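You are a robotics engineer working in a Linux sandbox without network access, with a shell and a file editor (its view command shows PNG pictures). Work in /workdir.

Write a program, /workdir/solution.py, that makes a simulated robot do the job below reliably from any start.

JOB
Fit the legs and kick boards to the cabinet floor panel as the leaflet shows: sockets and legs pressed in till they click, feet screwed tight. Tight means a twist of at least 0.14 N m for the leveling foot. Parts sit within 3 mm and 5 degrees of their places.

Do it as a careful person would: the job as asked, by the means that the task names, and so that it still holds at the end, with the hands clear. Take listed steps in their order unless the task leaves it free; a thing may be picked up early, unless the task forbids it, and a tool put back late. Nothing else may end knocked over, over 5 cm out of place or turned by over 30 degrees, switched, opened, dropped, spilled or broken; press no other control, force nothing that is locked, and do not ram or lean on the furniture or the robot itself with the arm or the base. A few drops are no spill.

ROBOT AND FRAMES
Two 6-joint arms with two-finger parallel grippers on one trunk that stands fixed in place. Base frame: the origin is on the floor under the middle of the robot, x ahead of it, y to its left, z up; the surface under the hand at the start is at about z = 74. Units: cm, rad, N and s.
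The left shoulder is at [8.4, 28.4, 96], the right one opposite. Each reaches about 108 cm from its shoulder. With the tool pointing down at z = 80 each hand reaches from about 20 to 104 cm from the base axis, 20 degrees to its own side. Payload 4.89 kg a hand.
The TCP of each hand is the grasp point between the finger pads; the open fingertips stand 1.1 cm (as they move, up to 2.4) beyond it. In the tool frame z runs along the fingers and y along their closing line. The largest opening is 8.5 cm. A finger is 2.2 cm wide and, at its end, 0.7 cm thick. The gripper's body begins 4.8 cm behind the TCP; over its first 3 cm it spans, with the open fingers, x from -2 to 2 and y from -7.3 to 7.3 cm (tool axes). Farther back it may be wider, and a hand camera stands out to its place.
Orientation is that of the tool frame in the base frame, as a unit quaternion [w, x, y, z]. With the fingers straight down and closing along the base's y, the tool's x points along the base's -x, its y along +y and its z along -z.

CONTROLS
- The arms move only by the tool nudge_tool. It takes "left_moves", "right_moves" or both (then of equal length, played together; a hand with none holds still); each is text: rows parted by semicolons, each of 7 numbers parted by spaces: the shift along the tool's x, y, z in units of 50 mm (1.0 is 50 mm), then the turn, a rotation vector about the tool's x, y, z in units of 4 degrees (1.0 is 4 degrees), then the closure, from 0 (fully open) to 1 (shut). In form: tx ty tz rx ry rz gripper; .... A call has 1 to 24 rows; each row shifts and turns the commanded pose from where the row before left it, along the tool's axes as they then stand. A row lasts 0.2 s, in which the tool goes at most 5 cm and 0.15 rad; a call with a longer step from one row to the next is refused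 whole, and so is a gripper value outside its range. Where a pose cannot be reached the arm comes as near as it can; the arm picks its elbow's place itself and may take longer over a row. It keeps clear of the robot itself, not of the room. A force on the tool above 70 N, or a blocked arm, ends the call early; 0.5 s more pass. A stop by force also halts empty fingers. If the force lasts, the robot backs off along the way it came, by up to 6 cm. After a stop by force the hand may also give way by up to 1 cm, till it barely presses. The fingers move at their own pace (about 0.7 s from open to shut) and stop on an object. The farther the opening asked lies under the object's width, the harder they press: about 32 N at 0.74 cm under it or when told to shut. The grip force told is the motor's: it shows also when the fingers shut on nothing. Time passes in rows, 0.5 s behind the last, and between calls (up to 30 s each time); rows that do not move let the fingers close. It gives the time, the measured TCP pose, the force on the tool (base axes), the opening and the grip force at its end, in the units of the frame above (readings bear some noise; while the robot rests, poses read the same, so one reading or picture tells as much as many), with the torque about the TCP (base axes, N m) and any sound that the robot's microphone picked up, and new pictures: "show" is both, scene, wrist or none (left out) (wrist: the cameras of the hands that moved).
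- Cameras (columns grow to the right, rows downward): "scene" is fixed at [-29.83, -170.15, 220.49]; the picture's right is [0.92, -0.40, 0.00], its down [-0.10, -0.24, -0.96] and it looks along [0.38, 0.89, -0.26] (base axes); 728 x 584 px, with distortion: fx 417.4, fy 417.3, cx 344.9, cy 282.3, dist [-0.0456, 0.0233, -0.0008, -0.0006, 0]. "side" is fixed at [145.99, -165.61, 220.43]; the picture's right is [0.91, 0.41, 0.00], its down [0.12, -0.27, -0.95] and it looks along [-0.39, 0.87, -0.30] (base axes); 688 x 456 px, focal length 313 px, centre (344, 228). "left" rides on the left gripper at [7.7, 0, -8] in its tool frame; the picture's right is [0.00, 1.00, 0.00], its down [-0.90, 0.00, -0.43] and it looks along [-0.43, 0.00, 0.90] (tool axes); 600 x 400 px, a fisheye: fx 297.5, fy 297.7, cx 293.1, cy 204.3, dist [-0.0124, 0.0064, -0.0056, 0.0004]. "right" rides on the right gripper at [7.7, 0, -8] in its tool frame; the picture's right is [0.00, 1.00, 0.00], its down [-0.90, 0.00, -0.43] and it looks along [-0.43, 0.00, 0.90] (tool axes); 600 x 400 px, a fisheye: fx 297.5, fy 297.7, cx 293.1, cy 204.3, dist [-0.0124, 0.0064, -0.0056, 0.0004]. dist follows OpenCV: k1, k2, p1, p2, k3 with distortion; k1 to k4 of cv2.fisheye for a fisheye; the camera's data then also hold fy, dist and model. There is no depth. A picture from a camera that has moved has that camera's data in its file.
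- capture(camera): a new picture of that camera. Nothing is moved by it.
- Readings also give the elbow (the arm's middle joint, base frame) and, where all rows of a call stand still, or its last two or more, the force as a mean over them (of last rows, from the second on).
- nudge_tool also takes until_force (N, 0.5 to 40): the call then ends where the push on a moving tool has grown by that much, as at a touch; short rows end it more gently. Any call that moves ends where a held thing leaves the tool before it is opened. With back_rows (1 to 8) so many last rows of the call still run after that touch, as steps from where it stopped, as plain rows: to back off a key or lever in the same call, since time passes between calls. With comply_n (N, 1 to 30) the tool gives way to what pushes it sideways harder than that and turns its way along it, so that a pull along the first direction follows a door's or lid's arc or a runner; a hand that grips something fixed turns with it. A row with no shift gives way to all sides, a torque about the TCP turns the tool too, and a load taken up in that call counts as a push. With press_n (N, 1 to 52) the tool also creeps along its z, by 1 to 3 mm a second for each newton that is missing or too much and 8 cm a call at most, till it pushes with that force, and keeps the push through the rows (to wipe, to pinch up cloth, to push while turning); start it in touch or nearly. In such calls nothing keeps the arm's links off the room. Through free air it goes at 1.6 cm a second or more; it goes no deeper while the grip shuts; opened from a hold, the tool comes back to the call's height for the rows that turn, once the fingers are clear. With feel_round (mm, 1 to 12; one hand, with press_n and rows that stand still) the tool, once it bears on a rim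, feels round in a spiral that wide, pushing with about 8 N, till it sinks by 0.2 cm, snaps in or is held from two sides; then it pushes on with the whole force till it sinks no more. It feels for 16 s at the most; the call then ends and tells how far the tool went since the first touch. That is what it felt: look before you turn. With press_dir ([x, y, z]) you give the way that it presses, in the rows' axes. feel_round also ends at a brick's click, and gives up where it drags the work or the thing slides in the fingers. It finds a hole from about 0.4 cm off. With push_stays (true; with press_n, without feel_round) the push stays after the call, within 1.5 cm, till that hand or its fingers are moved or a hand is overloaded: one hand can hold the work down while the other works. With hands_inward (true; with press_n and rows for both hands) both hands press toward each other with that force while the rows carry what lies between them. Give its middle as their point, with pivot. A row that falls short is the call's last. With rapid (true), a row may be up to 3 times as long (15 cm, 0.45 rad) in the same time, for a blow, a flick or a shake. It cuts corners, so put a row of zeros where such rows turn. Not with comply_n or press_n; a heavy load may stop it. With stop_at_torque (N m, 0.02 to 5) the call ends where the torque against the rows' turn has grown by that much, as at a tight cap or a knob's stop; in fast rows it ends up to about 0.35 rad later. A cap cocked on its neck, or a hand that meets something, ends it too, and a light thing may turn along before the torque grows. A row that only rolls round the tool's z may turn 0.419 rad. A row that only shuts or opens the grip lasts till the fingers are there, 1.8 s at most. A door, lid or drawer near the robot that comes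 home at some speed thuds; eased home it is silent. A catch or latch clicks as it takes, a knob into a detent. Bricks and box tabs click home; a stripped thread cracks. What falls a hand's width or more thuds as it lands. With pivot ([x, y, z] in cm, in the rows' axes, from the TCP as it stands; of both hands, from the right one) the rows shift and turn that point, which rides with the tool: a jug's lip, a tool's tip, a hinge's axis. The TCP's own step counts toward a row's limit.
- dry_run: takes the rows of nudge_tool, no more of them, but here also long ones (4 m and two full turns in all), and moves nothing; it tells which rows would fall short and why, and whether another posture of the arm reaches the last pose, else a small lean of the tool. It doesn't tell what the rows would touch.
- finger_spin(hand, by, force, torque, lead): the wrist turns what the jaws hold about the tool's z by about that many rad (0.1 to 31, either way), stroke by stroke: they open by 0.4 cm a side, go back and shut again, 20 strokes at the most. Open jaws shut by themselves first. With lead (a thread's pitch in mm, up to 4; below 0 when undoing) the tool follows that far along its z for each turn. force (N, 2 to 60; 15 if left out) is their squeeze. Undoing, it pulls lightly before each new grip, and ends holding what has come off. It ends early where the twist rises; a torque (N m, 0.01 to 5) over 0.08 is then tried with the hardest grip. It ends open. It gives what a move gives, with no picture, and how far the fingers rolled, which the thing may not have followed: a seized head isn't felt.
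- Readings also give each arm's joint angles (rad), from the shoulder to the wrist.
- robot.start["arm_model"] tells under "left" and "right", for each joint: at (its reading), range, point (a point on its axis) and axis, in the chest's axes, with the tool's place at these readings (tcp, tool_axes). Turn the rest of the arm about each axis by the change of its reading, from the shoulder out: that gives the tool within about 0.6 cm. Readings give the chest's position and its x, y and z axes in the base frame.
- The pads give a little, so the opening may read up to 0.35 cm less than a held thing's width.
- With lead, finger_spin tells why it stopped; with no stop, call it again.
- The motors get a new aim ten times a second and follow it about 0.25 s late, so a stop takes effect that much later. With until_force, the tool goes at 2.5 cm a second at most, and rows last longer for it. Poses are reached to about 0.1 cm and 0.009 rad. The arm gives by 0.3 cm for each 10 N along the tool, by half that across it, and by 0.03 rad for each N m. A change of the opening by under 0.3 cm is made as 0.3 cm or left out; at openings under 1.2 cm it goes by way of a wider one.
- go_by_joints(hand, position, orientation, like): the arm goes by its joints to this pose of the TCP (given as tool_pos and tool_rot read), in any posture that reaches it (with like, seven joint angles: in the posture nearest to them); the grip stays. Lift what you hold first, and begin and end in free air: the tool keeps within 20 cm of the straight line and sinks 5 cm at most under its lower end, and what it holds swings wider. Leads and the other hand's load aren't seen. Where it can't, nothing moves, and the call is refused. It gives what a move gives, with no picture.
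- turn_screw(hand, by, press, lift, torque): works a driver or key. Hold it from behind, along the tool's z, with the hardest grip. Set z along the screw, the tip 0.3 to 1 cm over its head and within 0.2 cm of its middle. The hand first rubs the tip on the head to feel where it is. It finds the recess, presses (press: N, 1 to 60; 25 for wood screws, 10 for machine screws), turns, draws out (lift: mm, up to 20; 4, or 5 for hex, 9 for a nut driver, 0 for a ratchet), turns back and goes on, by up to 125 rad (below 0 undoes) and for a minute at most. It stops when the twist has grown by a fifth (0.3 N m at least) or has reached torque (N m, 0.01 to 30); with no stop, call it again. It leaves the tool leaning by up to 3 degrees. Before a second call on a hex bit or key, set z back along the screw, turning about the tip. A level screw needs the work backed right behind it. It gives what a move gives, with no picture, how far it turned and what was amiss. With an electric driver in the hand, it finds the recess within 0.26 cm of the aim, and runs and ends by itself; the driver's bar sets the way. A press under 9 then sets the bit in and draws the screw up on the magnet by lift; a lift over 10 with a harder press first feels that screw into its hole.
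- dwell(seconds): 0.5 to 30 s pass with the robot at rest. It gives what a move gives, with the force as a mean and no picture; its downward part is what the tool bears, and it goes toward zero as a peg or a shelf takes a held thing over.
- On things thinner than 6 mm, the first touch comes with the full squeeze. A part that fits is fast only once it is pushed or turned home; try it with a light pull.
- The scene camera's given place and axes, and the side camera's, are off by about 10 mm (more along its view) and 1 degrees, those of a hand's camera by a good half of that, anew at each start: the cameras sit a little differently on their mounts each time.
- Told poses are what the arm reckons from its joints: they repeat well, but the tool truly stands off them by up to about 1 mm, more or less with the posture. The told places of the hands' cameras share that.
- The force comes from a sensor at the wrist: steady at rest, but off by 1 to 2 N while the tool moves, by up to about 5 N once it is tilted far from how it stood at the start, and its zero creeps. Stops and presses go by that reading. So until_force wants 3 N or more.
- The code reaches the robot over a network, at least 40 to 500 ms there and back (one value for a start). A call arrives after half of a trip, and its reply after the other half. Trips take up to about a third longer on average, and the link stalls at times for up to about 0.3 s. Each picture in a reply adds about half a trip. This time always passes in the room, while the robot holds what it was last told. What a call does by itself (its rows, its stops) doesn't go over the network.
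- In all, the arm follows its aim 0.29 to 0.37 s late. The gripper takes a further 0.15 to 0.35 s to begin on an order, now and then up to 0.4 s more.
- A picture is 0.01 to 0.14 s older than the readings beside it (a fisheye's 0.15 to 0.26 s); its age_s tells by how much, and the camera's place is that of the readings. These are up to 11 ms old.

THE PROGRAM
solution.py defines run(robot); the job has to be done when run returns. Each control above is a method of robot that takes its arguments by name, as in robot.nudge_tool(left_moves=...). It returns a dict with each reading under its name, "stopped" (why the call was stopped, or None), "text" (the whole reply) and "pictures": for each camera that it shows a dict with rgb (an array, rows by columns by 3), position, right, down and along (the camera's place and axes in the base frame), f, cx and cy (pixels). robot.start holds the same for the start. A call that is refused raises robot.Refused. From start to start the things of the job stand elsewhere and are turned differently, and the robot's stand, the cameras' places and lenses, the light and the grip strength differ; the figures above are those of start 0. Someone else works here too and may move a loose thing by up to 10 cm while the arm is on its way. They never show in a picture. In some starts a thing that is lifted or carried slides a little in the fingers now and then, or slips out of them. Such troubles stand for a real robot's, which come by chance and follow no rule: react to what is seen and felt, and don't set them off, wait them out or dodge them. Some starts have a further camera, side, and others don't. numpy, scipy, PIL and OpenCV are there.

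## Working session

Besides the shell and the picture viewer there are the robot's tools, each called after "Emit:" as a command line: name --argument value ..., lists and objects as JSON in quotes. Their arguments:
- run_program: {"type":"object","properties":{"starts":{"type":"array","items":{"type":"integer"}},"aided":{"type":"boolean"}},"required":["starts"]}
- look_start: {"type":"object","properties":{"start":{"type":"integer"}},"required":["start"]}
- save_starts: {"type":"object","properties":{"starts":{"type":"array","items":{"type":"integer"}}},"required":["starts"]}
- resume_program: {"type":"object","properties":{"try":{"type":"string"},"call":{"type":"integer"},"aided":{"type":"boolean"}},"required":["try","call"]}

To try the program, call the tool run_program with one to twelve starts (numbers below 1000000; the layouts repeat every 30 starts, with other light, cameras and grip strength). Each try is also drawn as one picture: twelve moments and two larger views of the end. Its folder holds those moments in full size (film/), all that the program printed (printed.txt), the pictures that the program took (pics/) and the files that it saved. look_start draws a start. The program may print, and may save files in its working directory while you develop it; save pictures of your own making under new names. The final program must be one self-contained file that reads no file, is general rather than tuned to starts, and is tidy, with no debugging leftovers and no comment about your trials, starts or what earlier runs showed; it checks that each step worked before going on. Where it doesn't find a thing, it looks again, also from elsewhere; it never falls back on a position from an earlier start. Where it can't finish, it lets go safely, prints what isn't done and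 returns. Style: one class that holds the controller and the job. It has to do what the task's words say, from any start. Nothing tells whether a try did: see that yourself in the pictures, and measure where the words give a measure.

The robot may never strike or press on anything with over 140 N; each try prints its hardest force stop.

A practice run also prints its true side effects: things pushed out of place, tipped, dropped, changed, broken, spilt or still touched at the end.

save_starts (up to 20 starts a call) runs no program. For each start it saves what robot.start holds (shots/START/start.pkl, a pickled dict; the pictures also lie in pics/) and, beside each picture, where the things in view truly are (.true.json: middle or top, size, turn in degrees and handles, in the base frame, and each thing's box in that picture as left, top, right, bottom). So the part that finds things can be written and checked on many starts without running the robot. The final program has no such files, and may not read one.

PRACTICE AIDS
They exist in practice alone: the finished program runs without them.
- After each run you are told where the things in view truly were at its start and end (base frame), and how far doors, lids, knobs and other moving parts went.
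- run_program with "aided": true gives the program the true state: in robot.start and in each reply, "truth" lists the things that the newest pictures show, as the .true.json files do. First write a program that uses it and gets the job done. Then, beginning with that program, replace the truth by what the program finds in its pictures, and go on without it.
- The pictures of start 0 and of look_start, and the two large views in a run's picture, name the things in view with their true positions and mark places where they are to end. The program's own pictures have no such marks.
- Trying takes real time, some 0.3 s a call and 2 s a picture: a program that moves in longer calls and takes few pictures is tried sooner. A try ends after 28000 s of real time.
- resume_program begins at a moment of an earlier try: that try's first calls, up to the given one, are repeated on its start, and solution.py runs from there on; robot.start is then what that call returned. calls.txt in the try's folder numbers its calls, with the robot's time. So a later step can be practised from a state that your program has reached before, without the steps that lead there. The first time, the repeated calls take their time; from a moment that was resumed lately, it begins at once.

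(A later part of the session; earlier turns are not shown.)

View /workdir/view/m0.png

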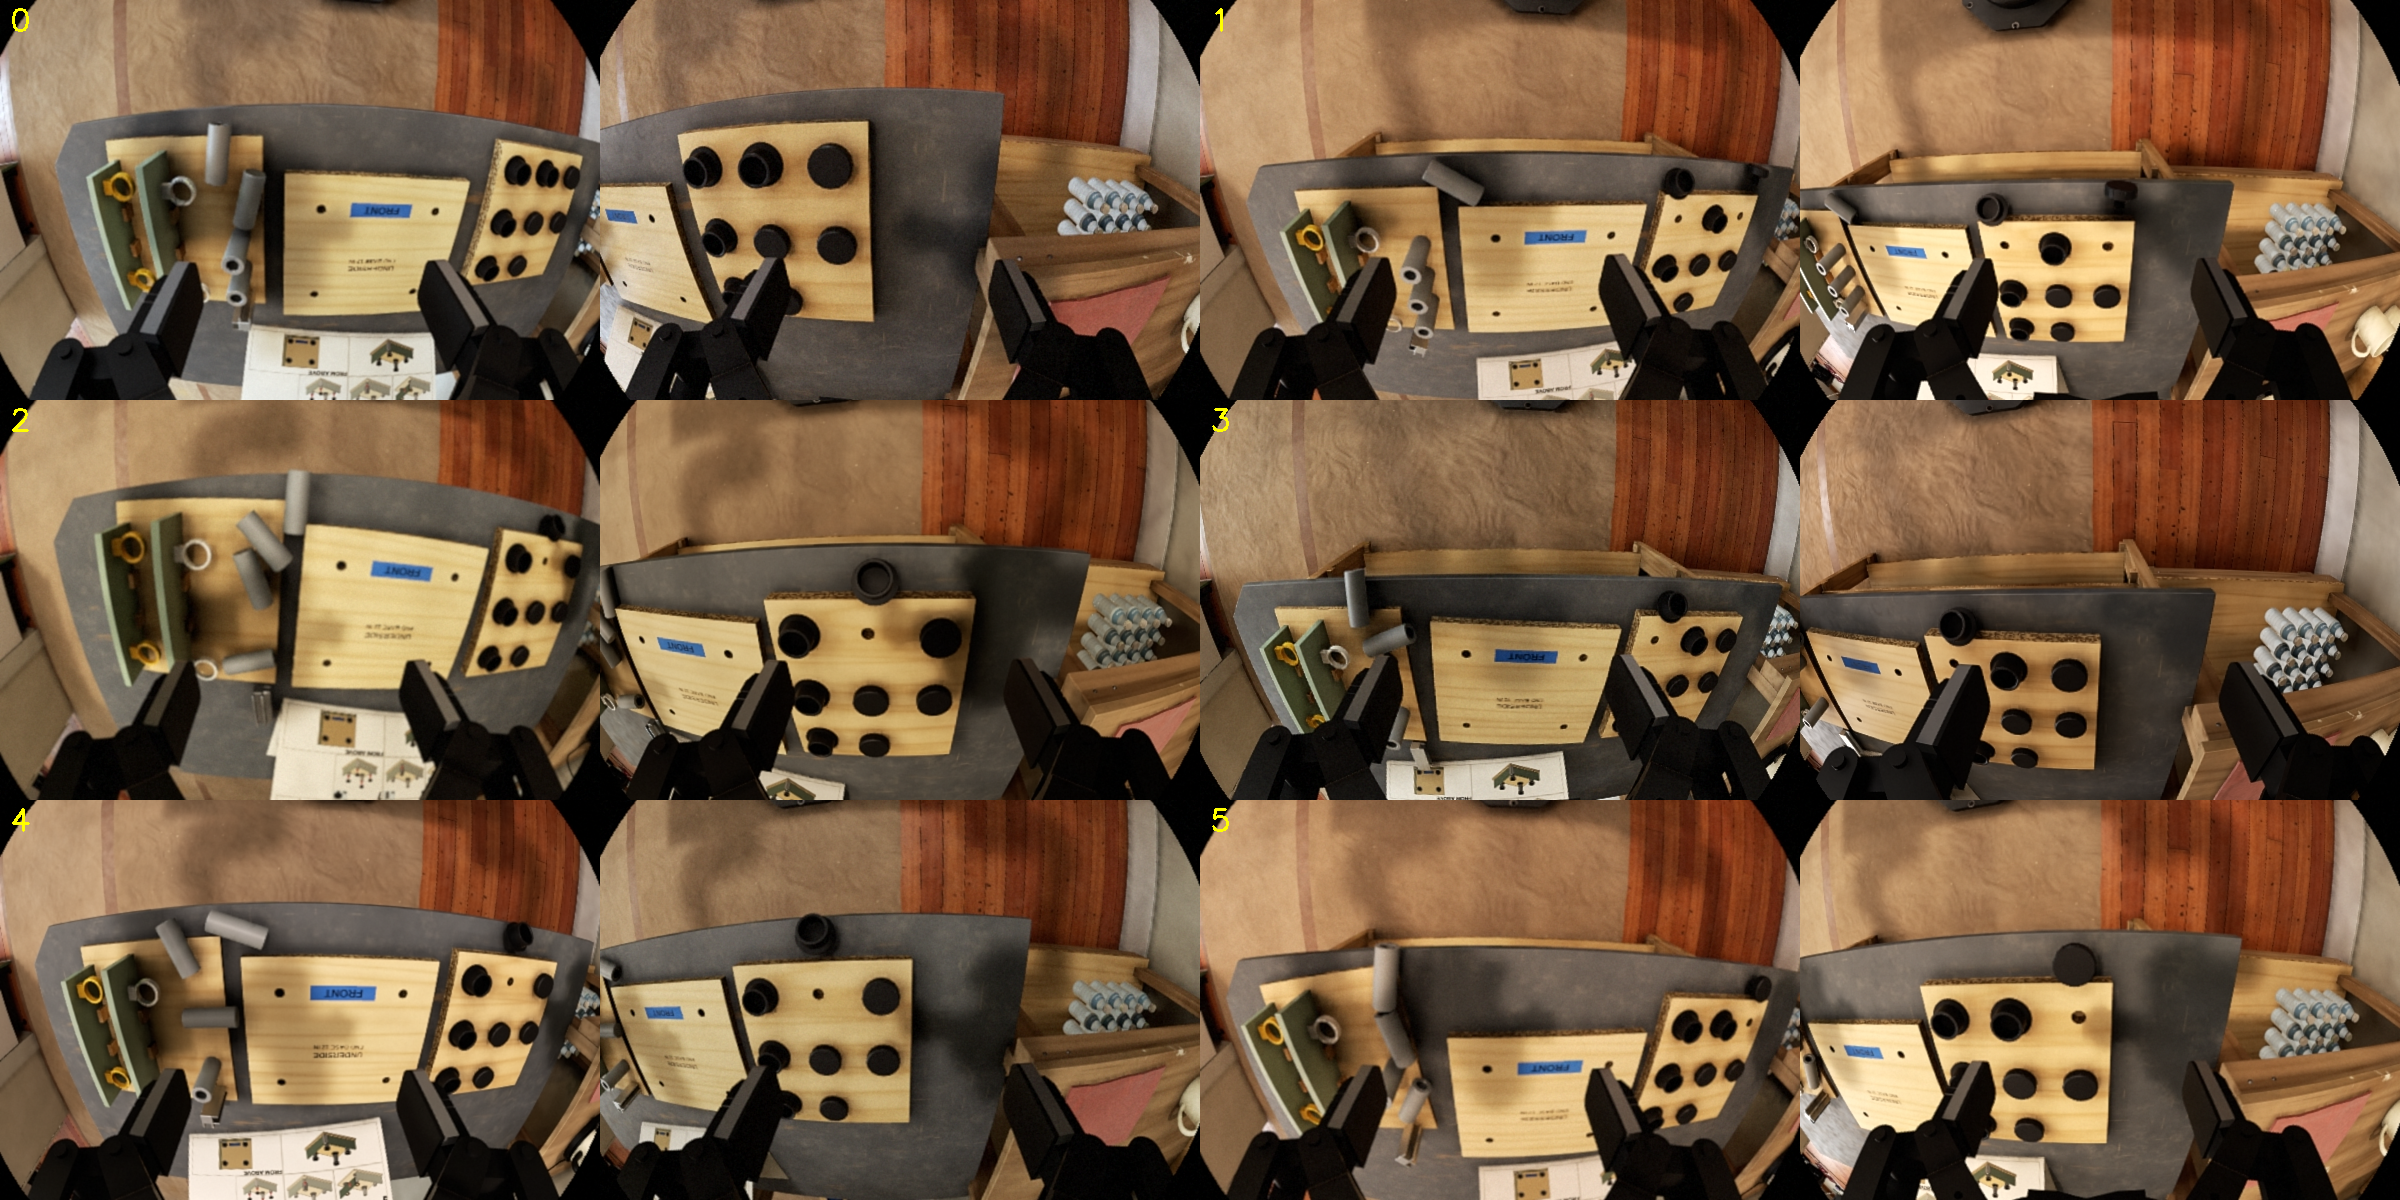

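View /workdir/view/m6.png

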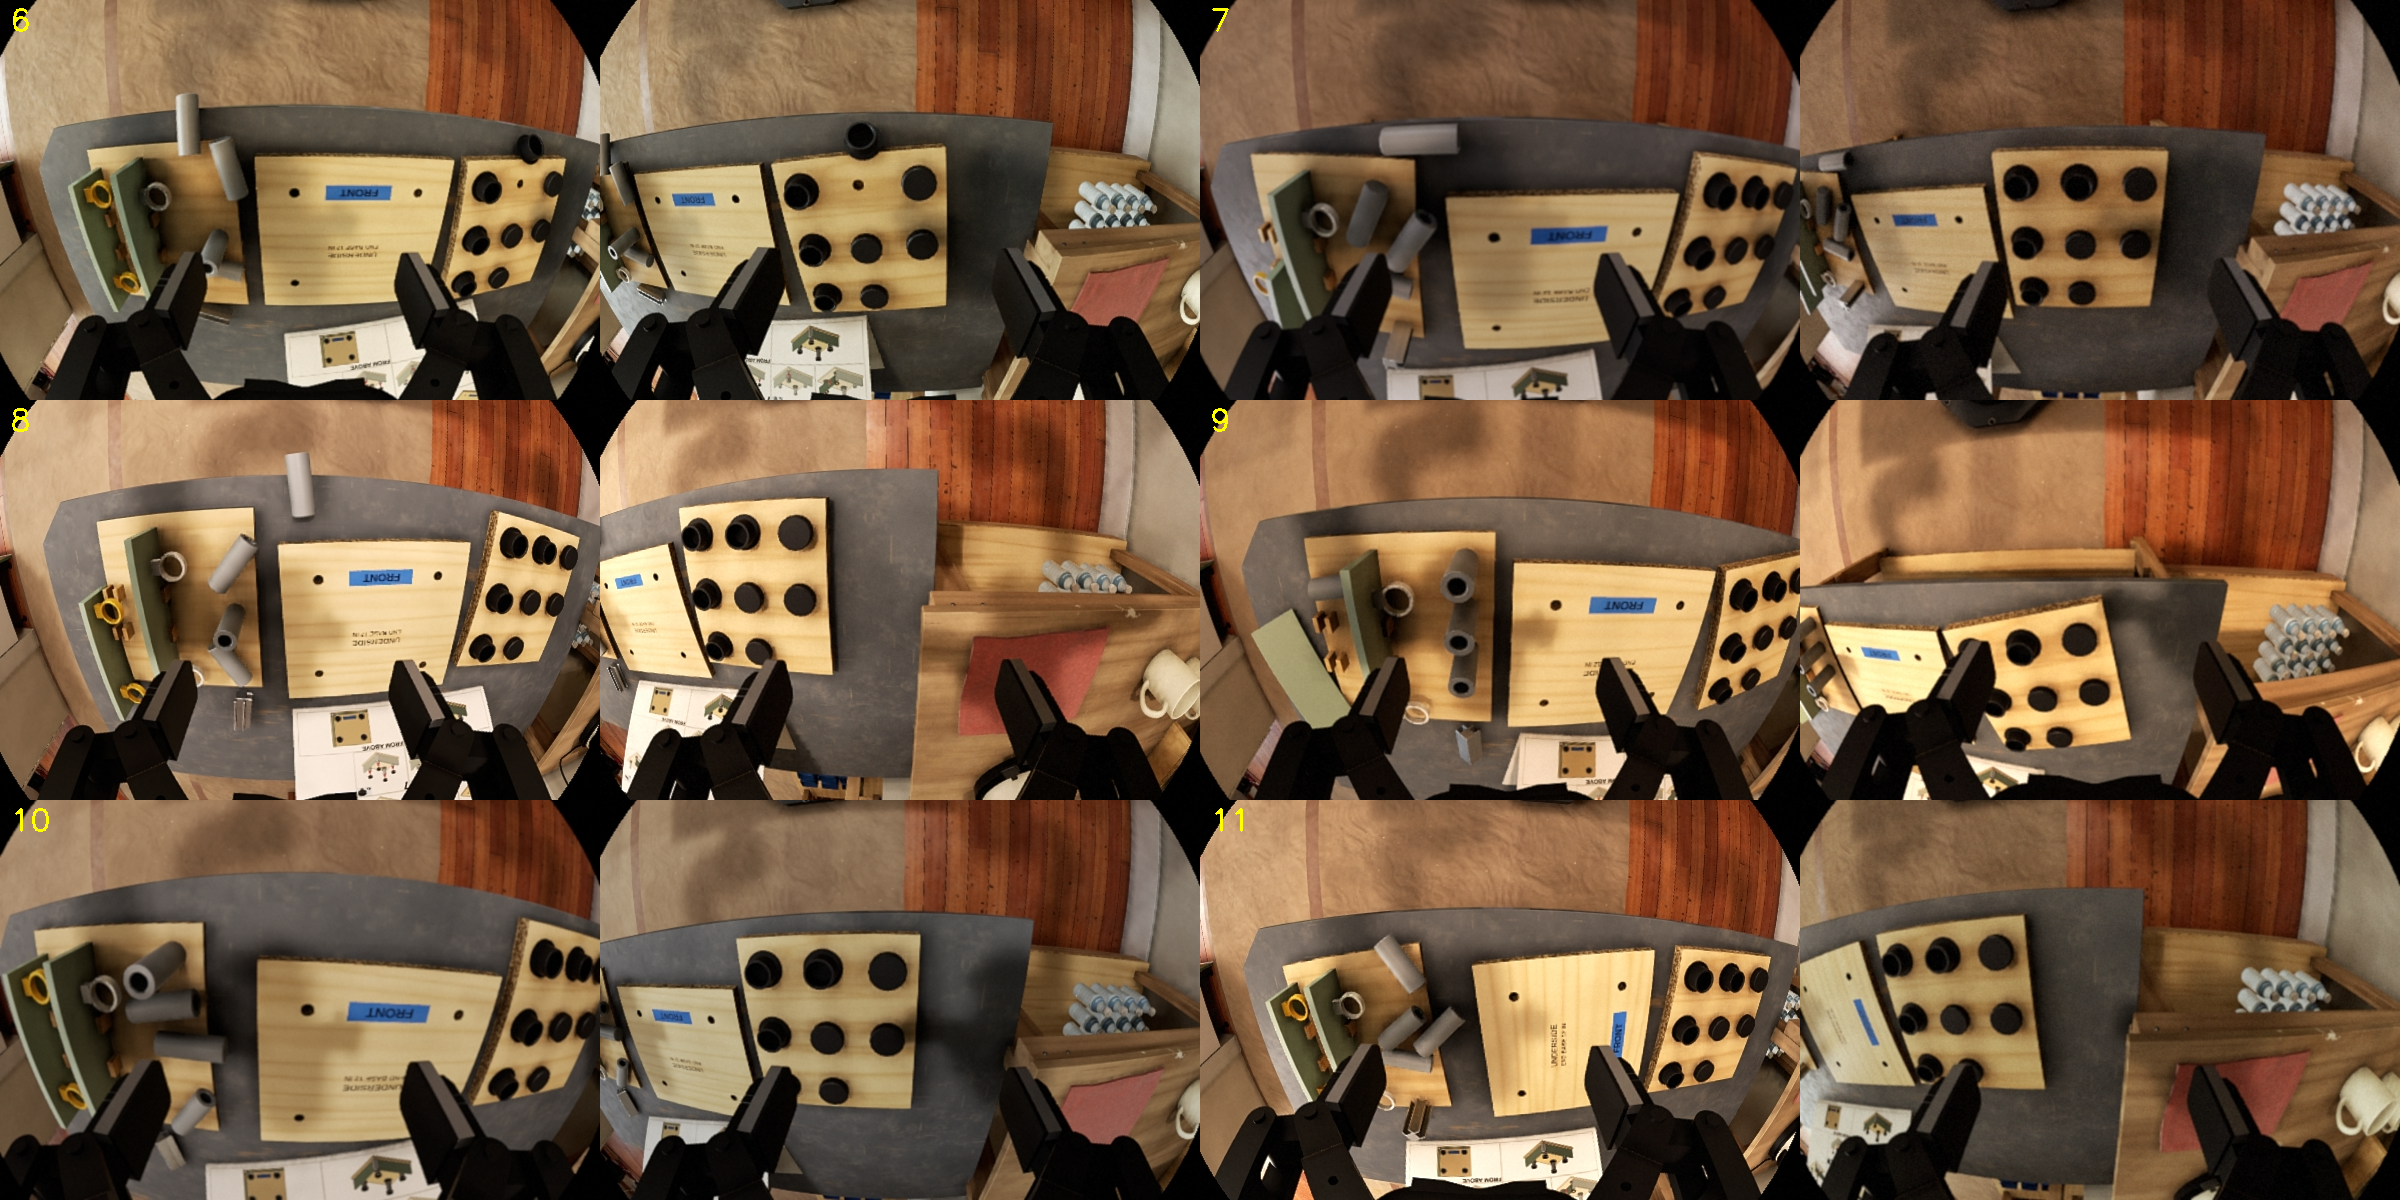

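View /workdir/view/m12.png

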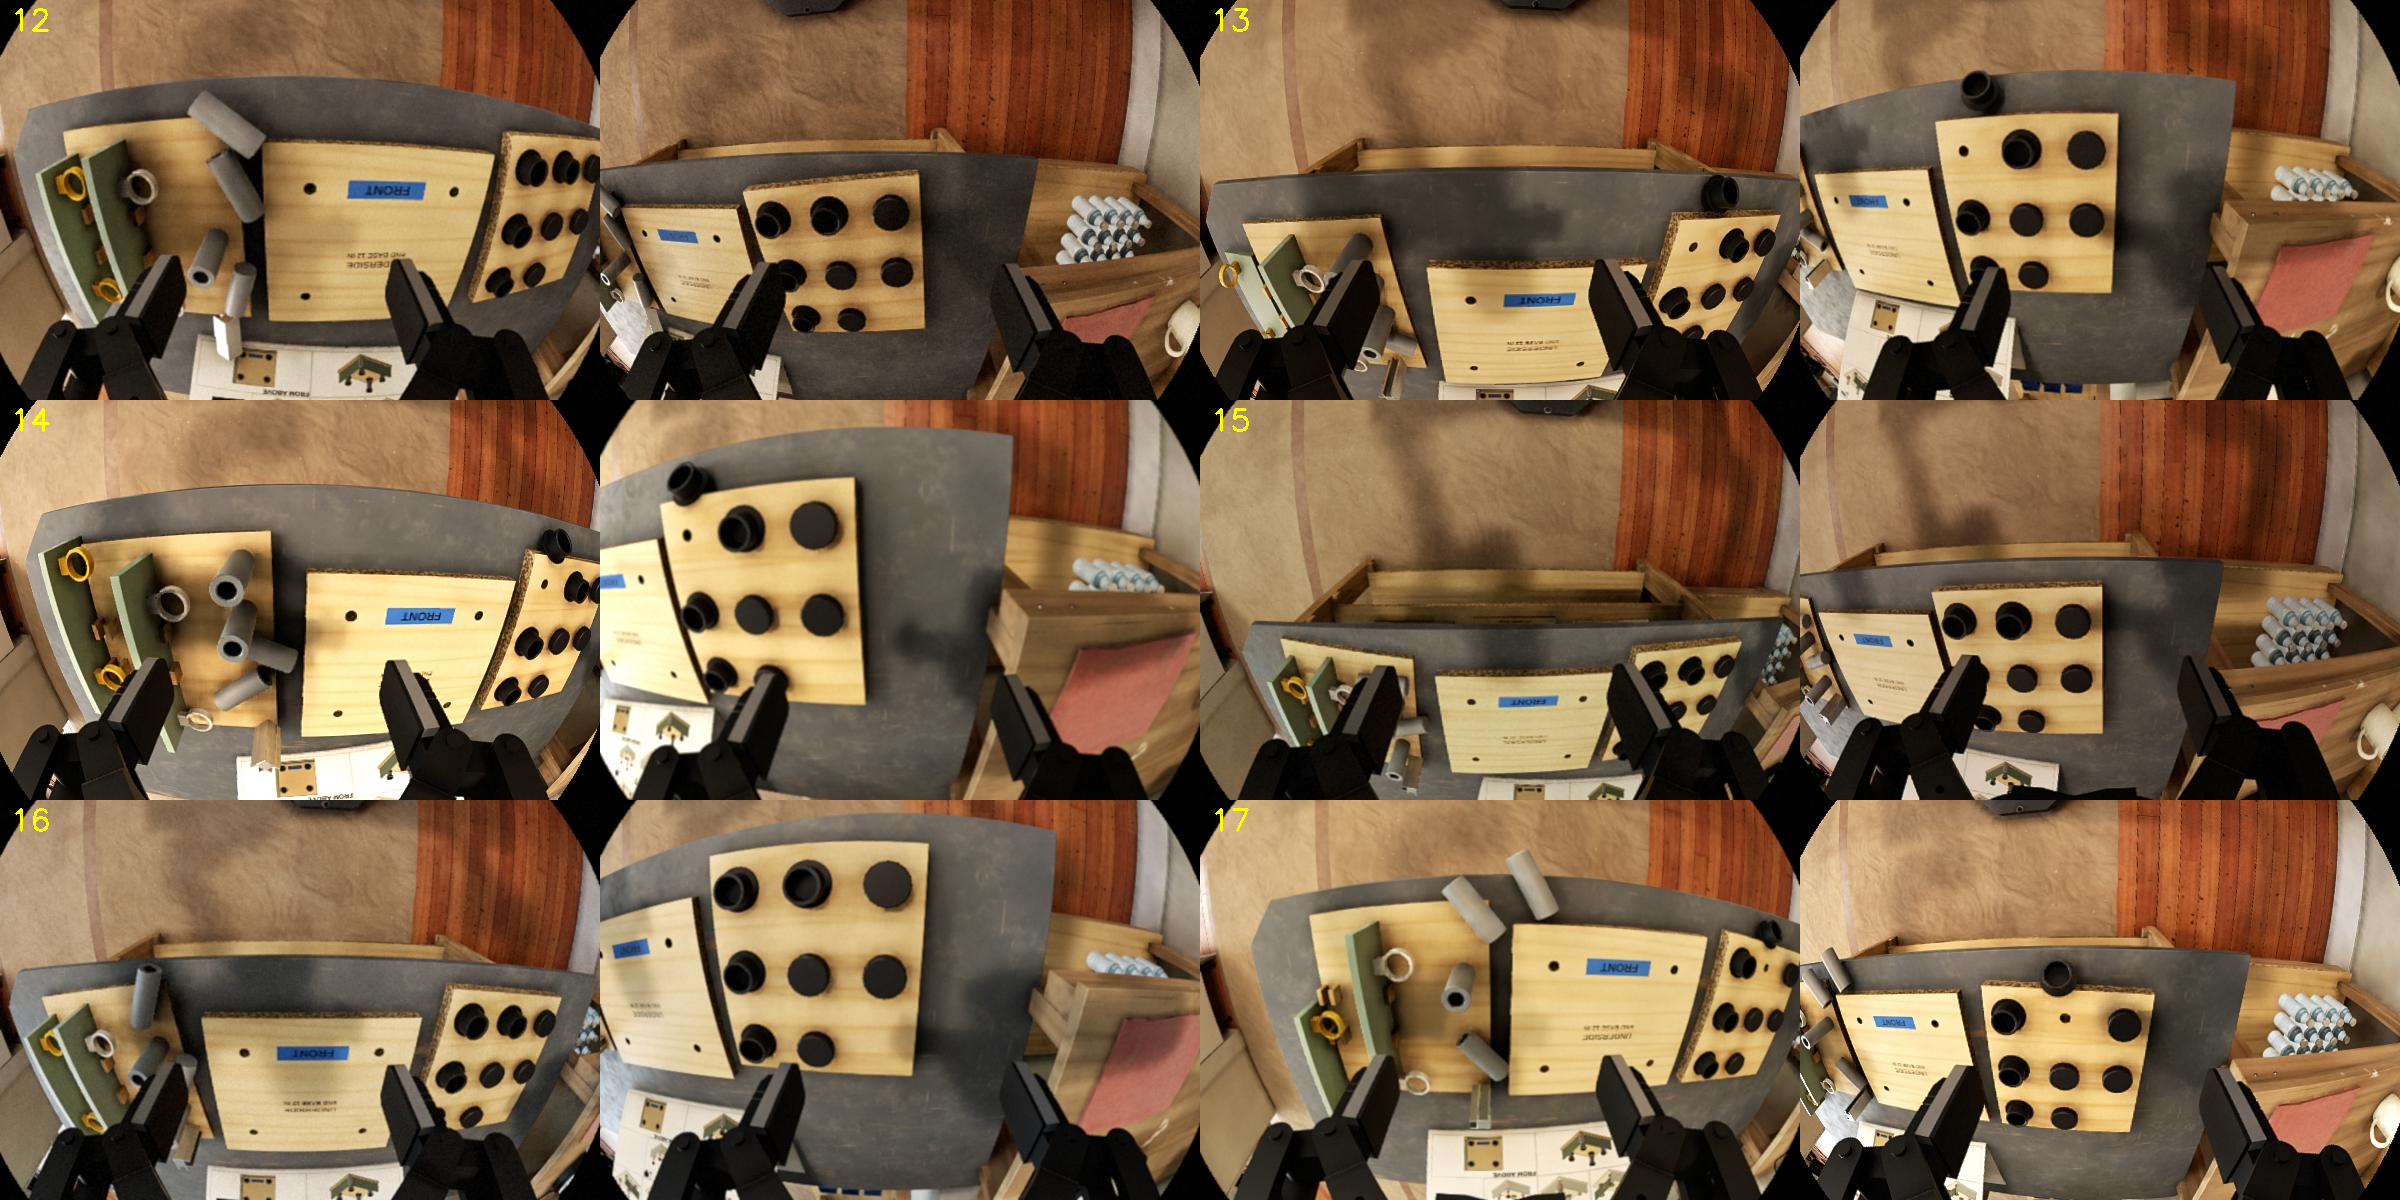

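View /workdir/view/m18.png

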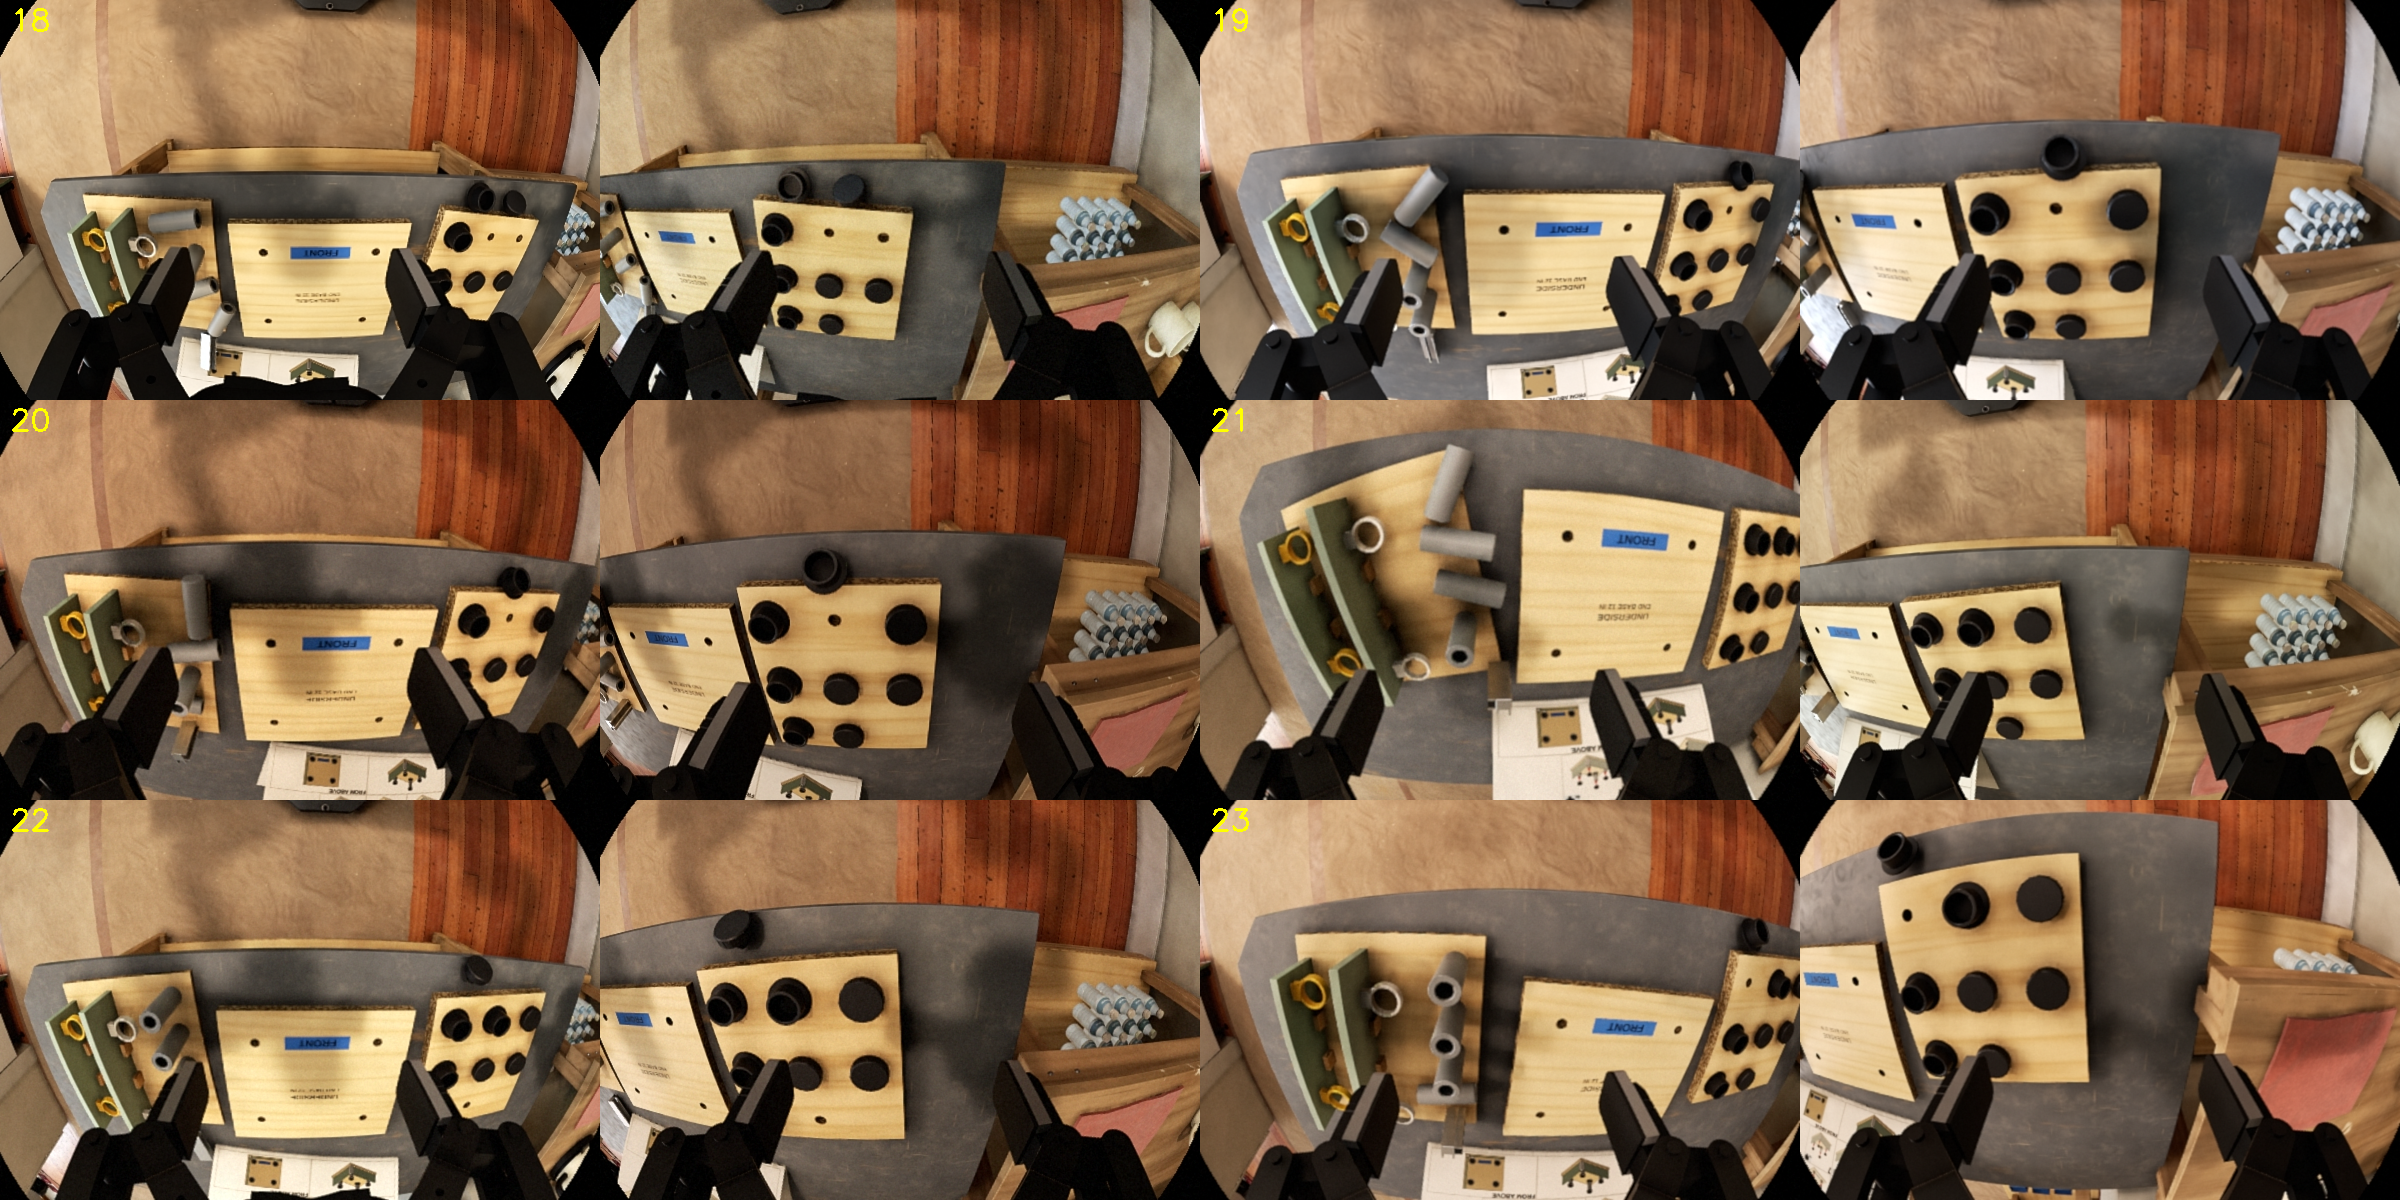

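View /workdir/view/m24.png

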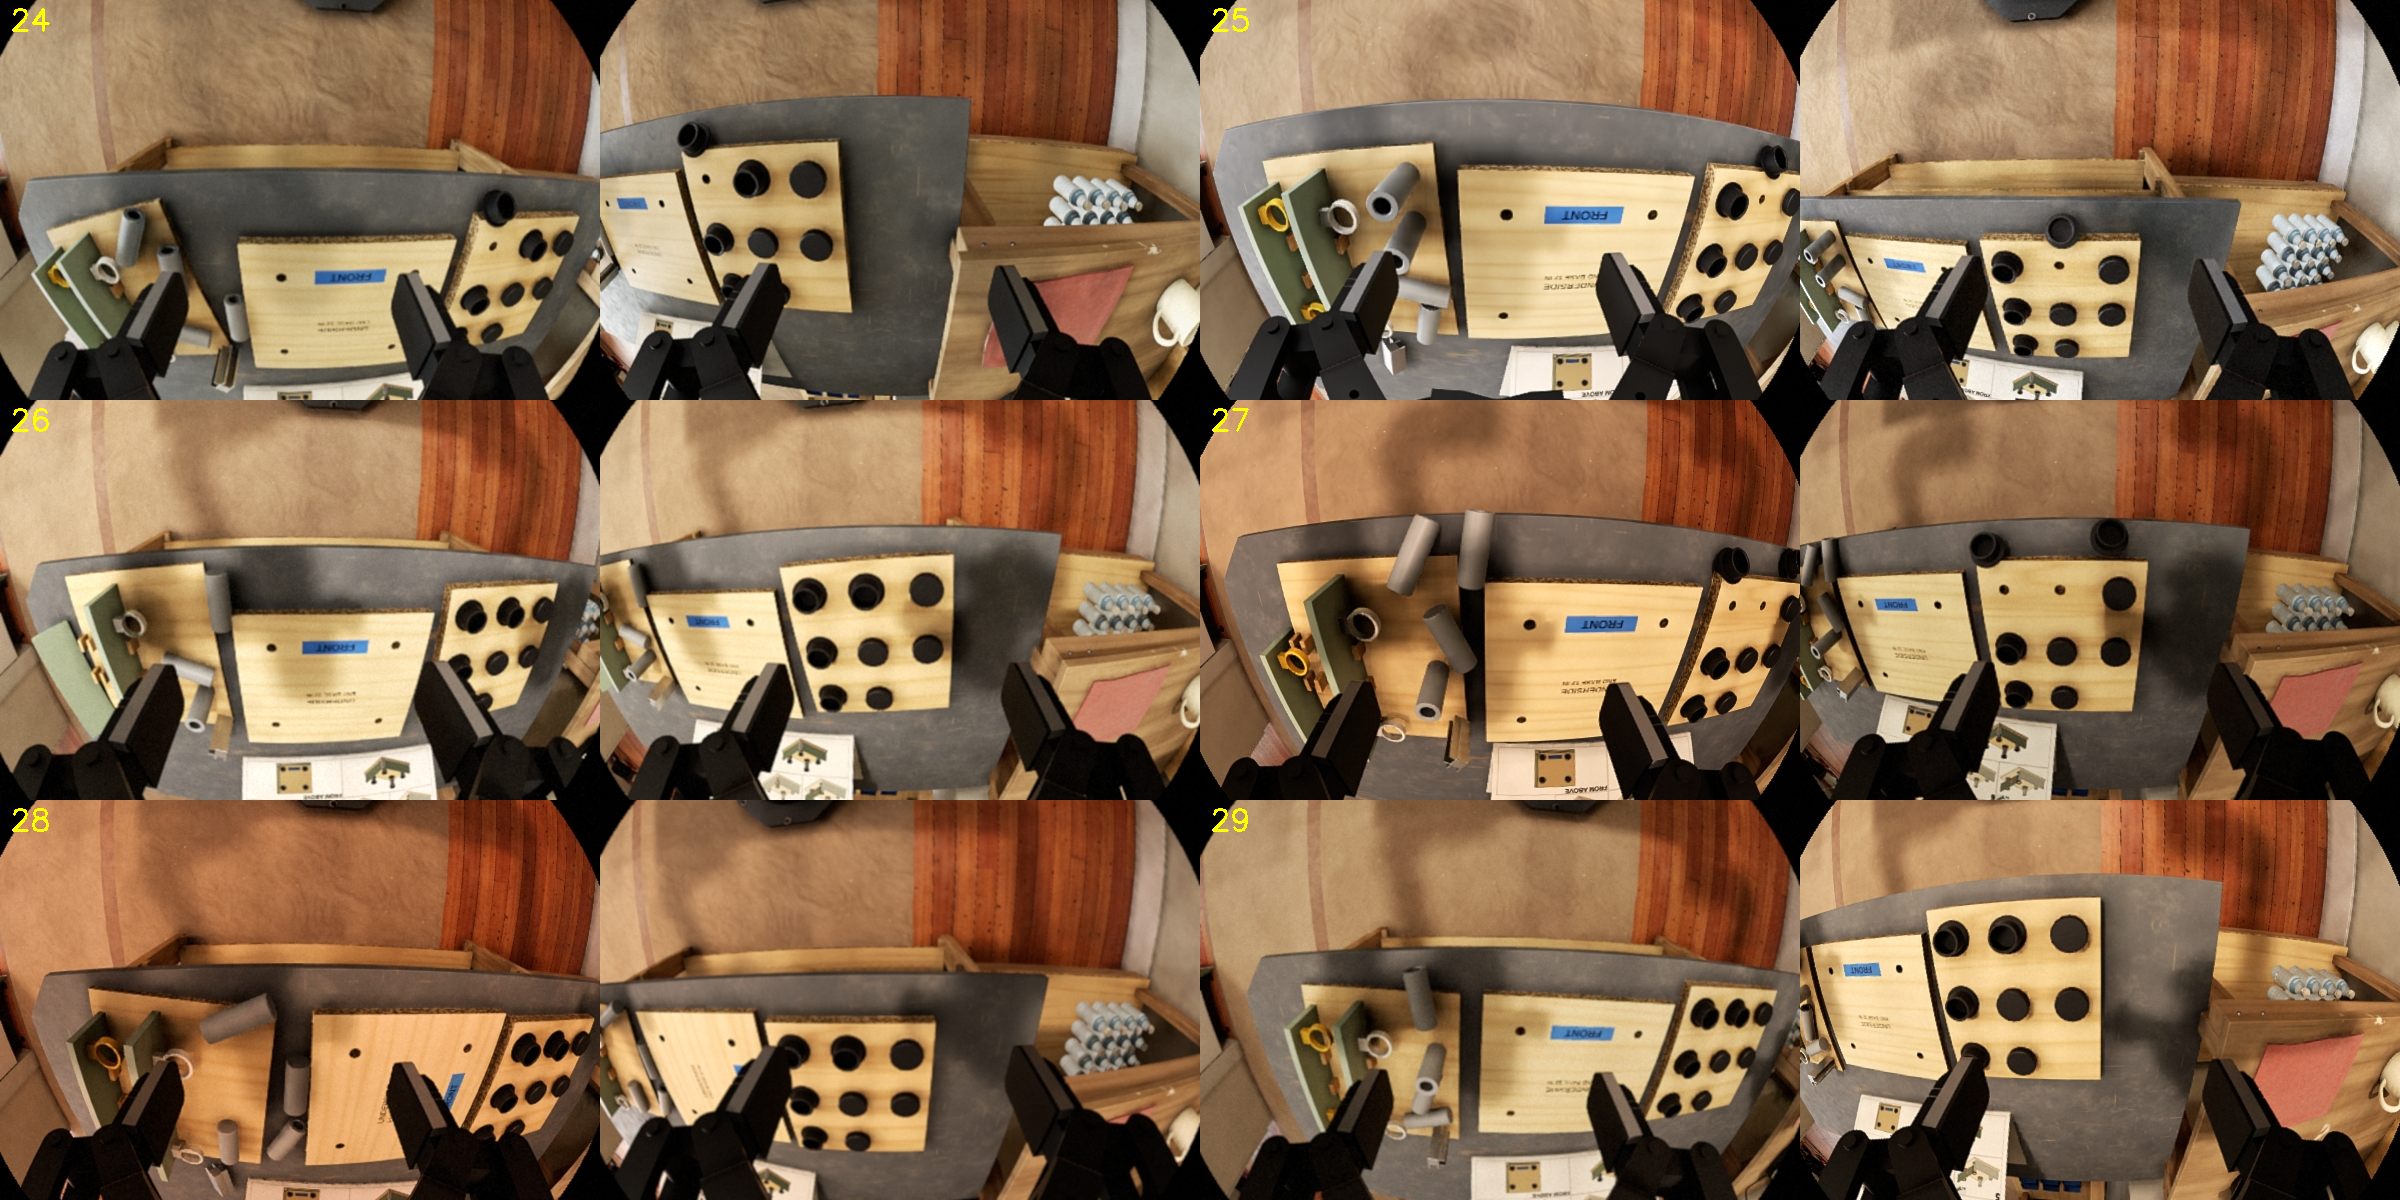

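```bash
cd /workdir; cat > dev/summ2.py <<'E'
import json,glob,pickle
for s in range(30):
    d=pickle.load(open(f'shots/{s}/start.pkl','rb'))
    th={}
    for f in glob.glob(f'shots/{s}/pics/*.true.json'):
        for t in json.load(open(f))['things']:
            th[(t['name'],tuple(t['centre']))]=t
    ab={'cabinet floor panel':'P','cabinet leg':'L','corner connector':'C','front kick board':'FB','side kick board':'SB','leg socket':'S','leveling foot':'F'}
    out=[]
    for k in sorted(th):
        t=th[k]; a=ab.get(t['name'],t['name'])
        c=t['centre']
        if a=='S' and t['tilt']==0 and abs(c[2]-77.1)<.05: continue
        if a=='F' and t['tilt']==0 and abs(c[2]-76.5)<.05: continue
        if a=='L' and t['tilt']==0: out.append(f'Lup({c[0]:.0f},{c[1]:.0f})'); continue
        out.append(f"{a}({c[0]:.0f},{c[1]:.0f},{c[2]} y{t['yaw']:.0f} t{t['tilt']})")
    print(s,len(th),' '.join(out))
E
python3 dev/summ2.py
```

```text
0 16 P(81,-10,74.9 y-92 t0) L(63,-34,76.8 y-147 t90) L(70,-30,76.8 y-167 t90) Lup(77,-32) Lup(83,-32) C(90,-32,79.3 y87 t0) FB(76,-41,79.3 y-2 t0) SB(76,-50,79.3 y-2 t0)
1 16 P(79,-9,74.9 y-90 t0) L(61,-24,75.6 y-122 t90) Lup(71,-30) Lup(78,-30) Lup(84,-30) C(90,-33,79.3 y156 t0) FB(77,-39,79.3 y0 t0) S(61,12,76.0 y-124 t32) F(59,32,76.4 y-95 t93) SB(77,-48,79.3 y0 t0)
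2 16 P(79,-9,74.9 y-94 t0) L(61,-24,75.6 y-100 t89) L(66,-29,76.8 y-47 t90) L(72,-30,76.8 y-73 t90) L(86,-32,76.8 y-165 t90) C(98,-30,75.5 y93 t90) FB(75,-39,79.3 y-4 t0) S(61,23,76.0 y-46 t31) SB(75,-48,79.3 y-4 t0)
3 16 P(83,-8,74.9 y-93 t0) L(64,-33,76.1 y-118 t77) L(71,-29,76.8 y22 t90) Lup(76,-30) Lup(89,-30) C(103,-29,75.5 y-88 t90) FB(82,-39,79.3 y0 t0) S(66,16,76.1 y173 t35) SB(82,-48,79.3 y0 t0)
4 16 P(79,-9,74.9 y-90 t0) L(61,-24,75.6 y-110 t90) L(63,-33,76.8 y-153 t90) L(74,-29,76.8 y78 t90) Lup(84,-30) C(90,-30,79.3 y-90 t0) FB(77,-39,79.3 y0 t0) S(59,22,75.9 y4 t30) SB(77,-48,79.3 y0 t0)
5 16 P(83,2,74.9 y-89 t0) L(60,-21,76.8 y-103 t90) L(69,-21,76.8 y-75 t90) Lup(75,-22) L(81,-20,76.8 y-117 t90) C(90,-21,79.3 y-44 t0) FB(75,-31,79.3 y6 t0) F(60,40,75.9 y145 t0) SB(77,-40,79.3 y6 t0)
6 16 P(78,-4,74.9 y-90 t0) L(59,-28,76.1 y-141 t75) L(65,-22,76.8 y-78 t90) Lup(78,-25) L(82,-26,76.8 y-16 t90) C(96,-30,75.5 y162 t90) FB(77,-34,79.3 y0 t0) S(61,27,76.0 y124 t33) SB(77,-43,79.3 y0 t0)
7 16 P(80,-8,74.9 y-89 t0) L(59,-26,75.6 y180 t90) L(68,-34,76.8 y-121 t90) L(72,-29,76.8 y-130 t90) L(78,-34,76.8 y-17 t90) C(90,-33,79.3 y-95 t0) FB(76,-41,79.3 y-5 t0) SB(85,-55,79.3 y162 t0)
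8 16 P(80,-13,74.9 y-87 t0) L(59,-26,75.6 y-83 t90) L(69,-35,76.8 y-128 t90) Lup(78,-35) L(86,-37,76.8 y120 t90) C(99,-36,75.5 y95 t90) FB(77,-44,79.3 y0 t0) SB(85,-56,78.1 y-1 t0)
9 16 P(79,-4,74.9 y-90 t0) Lup(65,-25) L(67,-41,76.8 y-175 t90) Lup(71,-25) Lup(77,-25) C(98,-26,75.3 y-88 t90) FB(76,-34,79.3 y-1 t0) SB(85,-54,76.3 y-161 t45)
10 16 P(81,-8,74.9 y-92 t0) Lup(65,-32) L(71,-34,76.8 y-90 t90) L(76,-31,76.8 y78 t90) L(88,-33,76.8 y-126 t90) C(100,-41,75.3 y-87 t90) FB(77,-42,79.3 y-4 t0) SB(76,-51,79.3 y-4 t0)
11 16 P(78,-7,74.9 y-173 t0) L(64,-33,76.8 y-59 t89) L(75,-34,76.8 y40 t90) L(76,-28,76.5 y135 t76) L(81,-34,76.8 y170 t90) C(92,-33,79.3 y34 t0) FB(78,-41,79.3 y5 t0) SB(79,-50,79.3 y5 t0)
12 16 P(79,-9,74.9 y-90 t0) L(62,-28,76.8 y141 t90) L(70,-27,76.8 y106 t87) Lup(78,-30) L(86,-28,76.8 y-108 t90) C(97,-31,76.3 y-106 t77) FB(77,-39,79.3 y0 t0) SB(77,-48,79.3 y0 t0)
13 16 P(84,-9,74.9 y-91 t0) Lup(66,-32) Lup(72,-32) Lup(78,-32) L(83,-32,76.8 y-26 t90) C(92,-33,79.3 y100 t0) FB(78,-41,79.3 y3 t0) S(59,16,75.9 y92 t30) SB(82,-60,77.2 y-1 t90)
14 16 P(81,-8,74.9 y-90 t0) Lup(66,-31) Lup(72,-31) L(77,-29,76.8 y63 t90) L(84,-32,76.8 y-130 t90) C(93,-29,79.3 y-139 t0) FB(78,-40,79.3 y0 t0) S(61,14,76.1 y100 t35) SB(74,-52,78.1 y0 t0)
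15 16 P(89,-14,74.9 y-90 t0) L(76,-38,76.8 y74 t90) Lup(81,-37) L(86,-36,76.8 y108 t90) Lup(94,-38) C(99,-36,79.3 y165 t0) FB(86,-46,79.3 y-6 t0) SB(85,-55,79.3 y-6 t0)
16 16 P(79,-9,74.9 y-90 t0) L(61,-31,76.8 y174 t90) Lup(70,-31) L(75,-28,76.8 y164 t90) Lup(82,-30) C(88,-30,79.3 y-86 t0) FB(76,-40,79.3 y4 t0) SB(77,-49,79.3 y4 t0)
17 16 P(77,-9,74.9 y-90 t0) L(58,-22,75.6 y118 t89) L(61,-29,76.8 y-140 t90) Lup(70,-30) L(83,-28,76.8 y28 t90) C(90,-28,79.3 y92 t0) FB(76,-40,79.3 y0 t0) S(61,22,76.1 y-102 t34) SB(86,-52,78.1 y-1 t0)
18 16 P(84,-9,74.9 y-90 t0) L(69,-32,76.8 y7 t90) Lup(76,-30) L(84,-31,76.8 y-156 t90) L(91,-28,76.8 y64 t90) C(101,-32,78.2 y-68 t49) FB(81,-40,79.3 y-3 t0) S(65,19,76.0 y89 t13) F(67,28,75.7 y30 t54) SB(81,-48,79.3 y-3 t0)
19 16 P(79,-9,74.9 y-90 t0) L(64,-30,76.8 y-135 t89) L(72,-32,76.8 y-38 t90) Lup(77,-31) Lup(83,-31) C(97,-33,75.5 y91 t90) FB(77,-40,79.3 y2 t0) S(61,22,76.0 y-10 t33) SB(77,-49,79.3 y2 t0)
20 16 P(80,-8,74.9 y-90 t0) L(65,-28,76.8 y-164 t90) L(72,-29,76.8 y-66 t90) Lup(78,-31) L(83,-34,76.8 y-99 t90) C(91,-34,79.3 y-80 t0) FB(76,-40,79.3 y-5 t0) S(61,21,76.1 y-115 t34) SB(76,-49,79.3 y-5 t0)
21 16 P(79,-9,74.9 y-90 t0) L(64,-32,76.8 y-150 t90) L(71,-32,76.8 y71 t90) L(77,-30,76.8 y9 t90) Lup(82,-31) C(90,-27,79.3 y179 t0) FB(77,-41,79.3 y11 t0) SB(79,-50,79.3 y11 t0)
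22 16 P(80,-9,74.9 y-90 t0) Lup(63,-30) Lup(70,-30) Lup(76,-30) Lup(82,-30) C(98,-32,75.5 y-80 t90) FB(76,-39,79.3 y2 t0) F(60,16,75.7 y97 t54) SB(76,-48,79.3 y2 t0)
23 16 P(83,-9,74.9 y-95 t0) Lup(66,-31) Lup(72,-31) Lup(78,-32) L(85,-33,76.8 y108 t90) C(91,-32,79.3 y-94 t0) FB(77,-41,79.3 y-4 t0) S(59,13,75.9 y72 t30) SB(77,-50,79.3 y-4 t0)
24 16 P(80,-9,74.9 y-90 t0) L(65,-39,76.8 y-117 t90) L(71,-33,76.8 y-92 t90) L(80,-25,75.6 y89 t90) L(84,-34,76.8 y-12 t90) C(89,-28,79.3 y55 t0) FB(78,-43,79.3 y13 t0) S(61,12,76.1 y30 t34) SB(80,-51,79.3 y13 t0)
25 16 P(84,-14,74.9 y-90 t0) Lup(70,-35) Lup(77,-35) L(87,-35,76.8 y21 t90) L(93,-35,76.8 y-101 t90) C(106,-43,75.3 y-101 t90) FB(82,-44,79.3 y2 t0) S(66,18,76.1 y-144 t34) SB(83,-52,79.3 y2 t0)
26 16 P(80,-9,74.9 y-90 t0) L(64,-26,75.6 y90 t90) L(75,-32,76.8 y160 t90) L(78,-46,76.8 y-100 t90) Lup(81,-30) C(89,-28,79.3 y164 t0) FB(74,-40,79.3 y2 t0) SB(81,-60,75.7 y-171 t42)
27 16 P(84,-9,74.9 y-90 t0) L(66,-25,75.7 y89 t93) L(66,-32,76.7 y141 t74) L(77,-28,76.8 y114 t90) Lup(83,-30) C(94,-28,79.3 y144 t0) FB(82,-39,79.3 y0 t0) S(64,29,75.9 y-169 t30) S(66,11,76.1 y86 t34) SB(90,-52,78.1 y1 t0)
28 16 P(77,2,74.9 y-180 t0) L(62,-20,76.8 y27 t89) L(73,-13,75.6 y87 t90) L(85,-24,76.8 y85 t90) L(85,-15,75.6 y63 t90) C(100,-28,75.3 y-87 t90) FB(76,-30,79.3 y-7 t0) SB(75,-39,79.3 y-7 t0)
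29 16 P(78,-9,74.9 y-92 t0) L(63,-32,76.8 y-85 t90) Lup(73,-30) L(80,-33,76.8 y-113 t90) L(87,-33,76.8 y17 t90) C(92,-31,79.3 y-93 t0) FB(78,-40,79.3 y-3 t0) SB(78,-49,79.3 y-3 t0)
```

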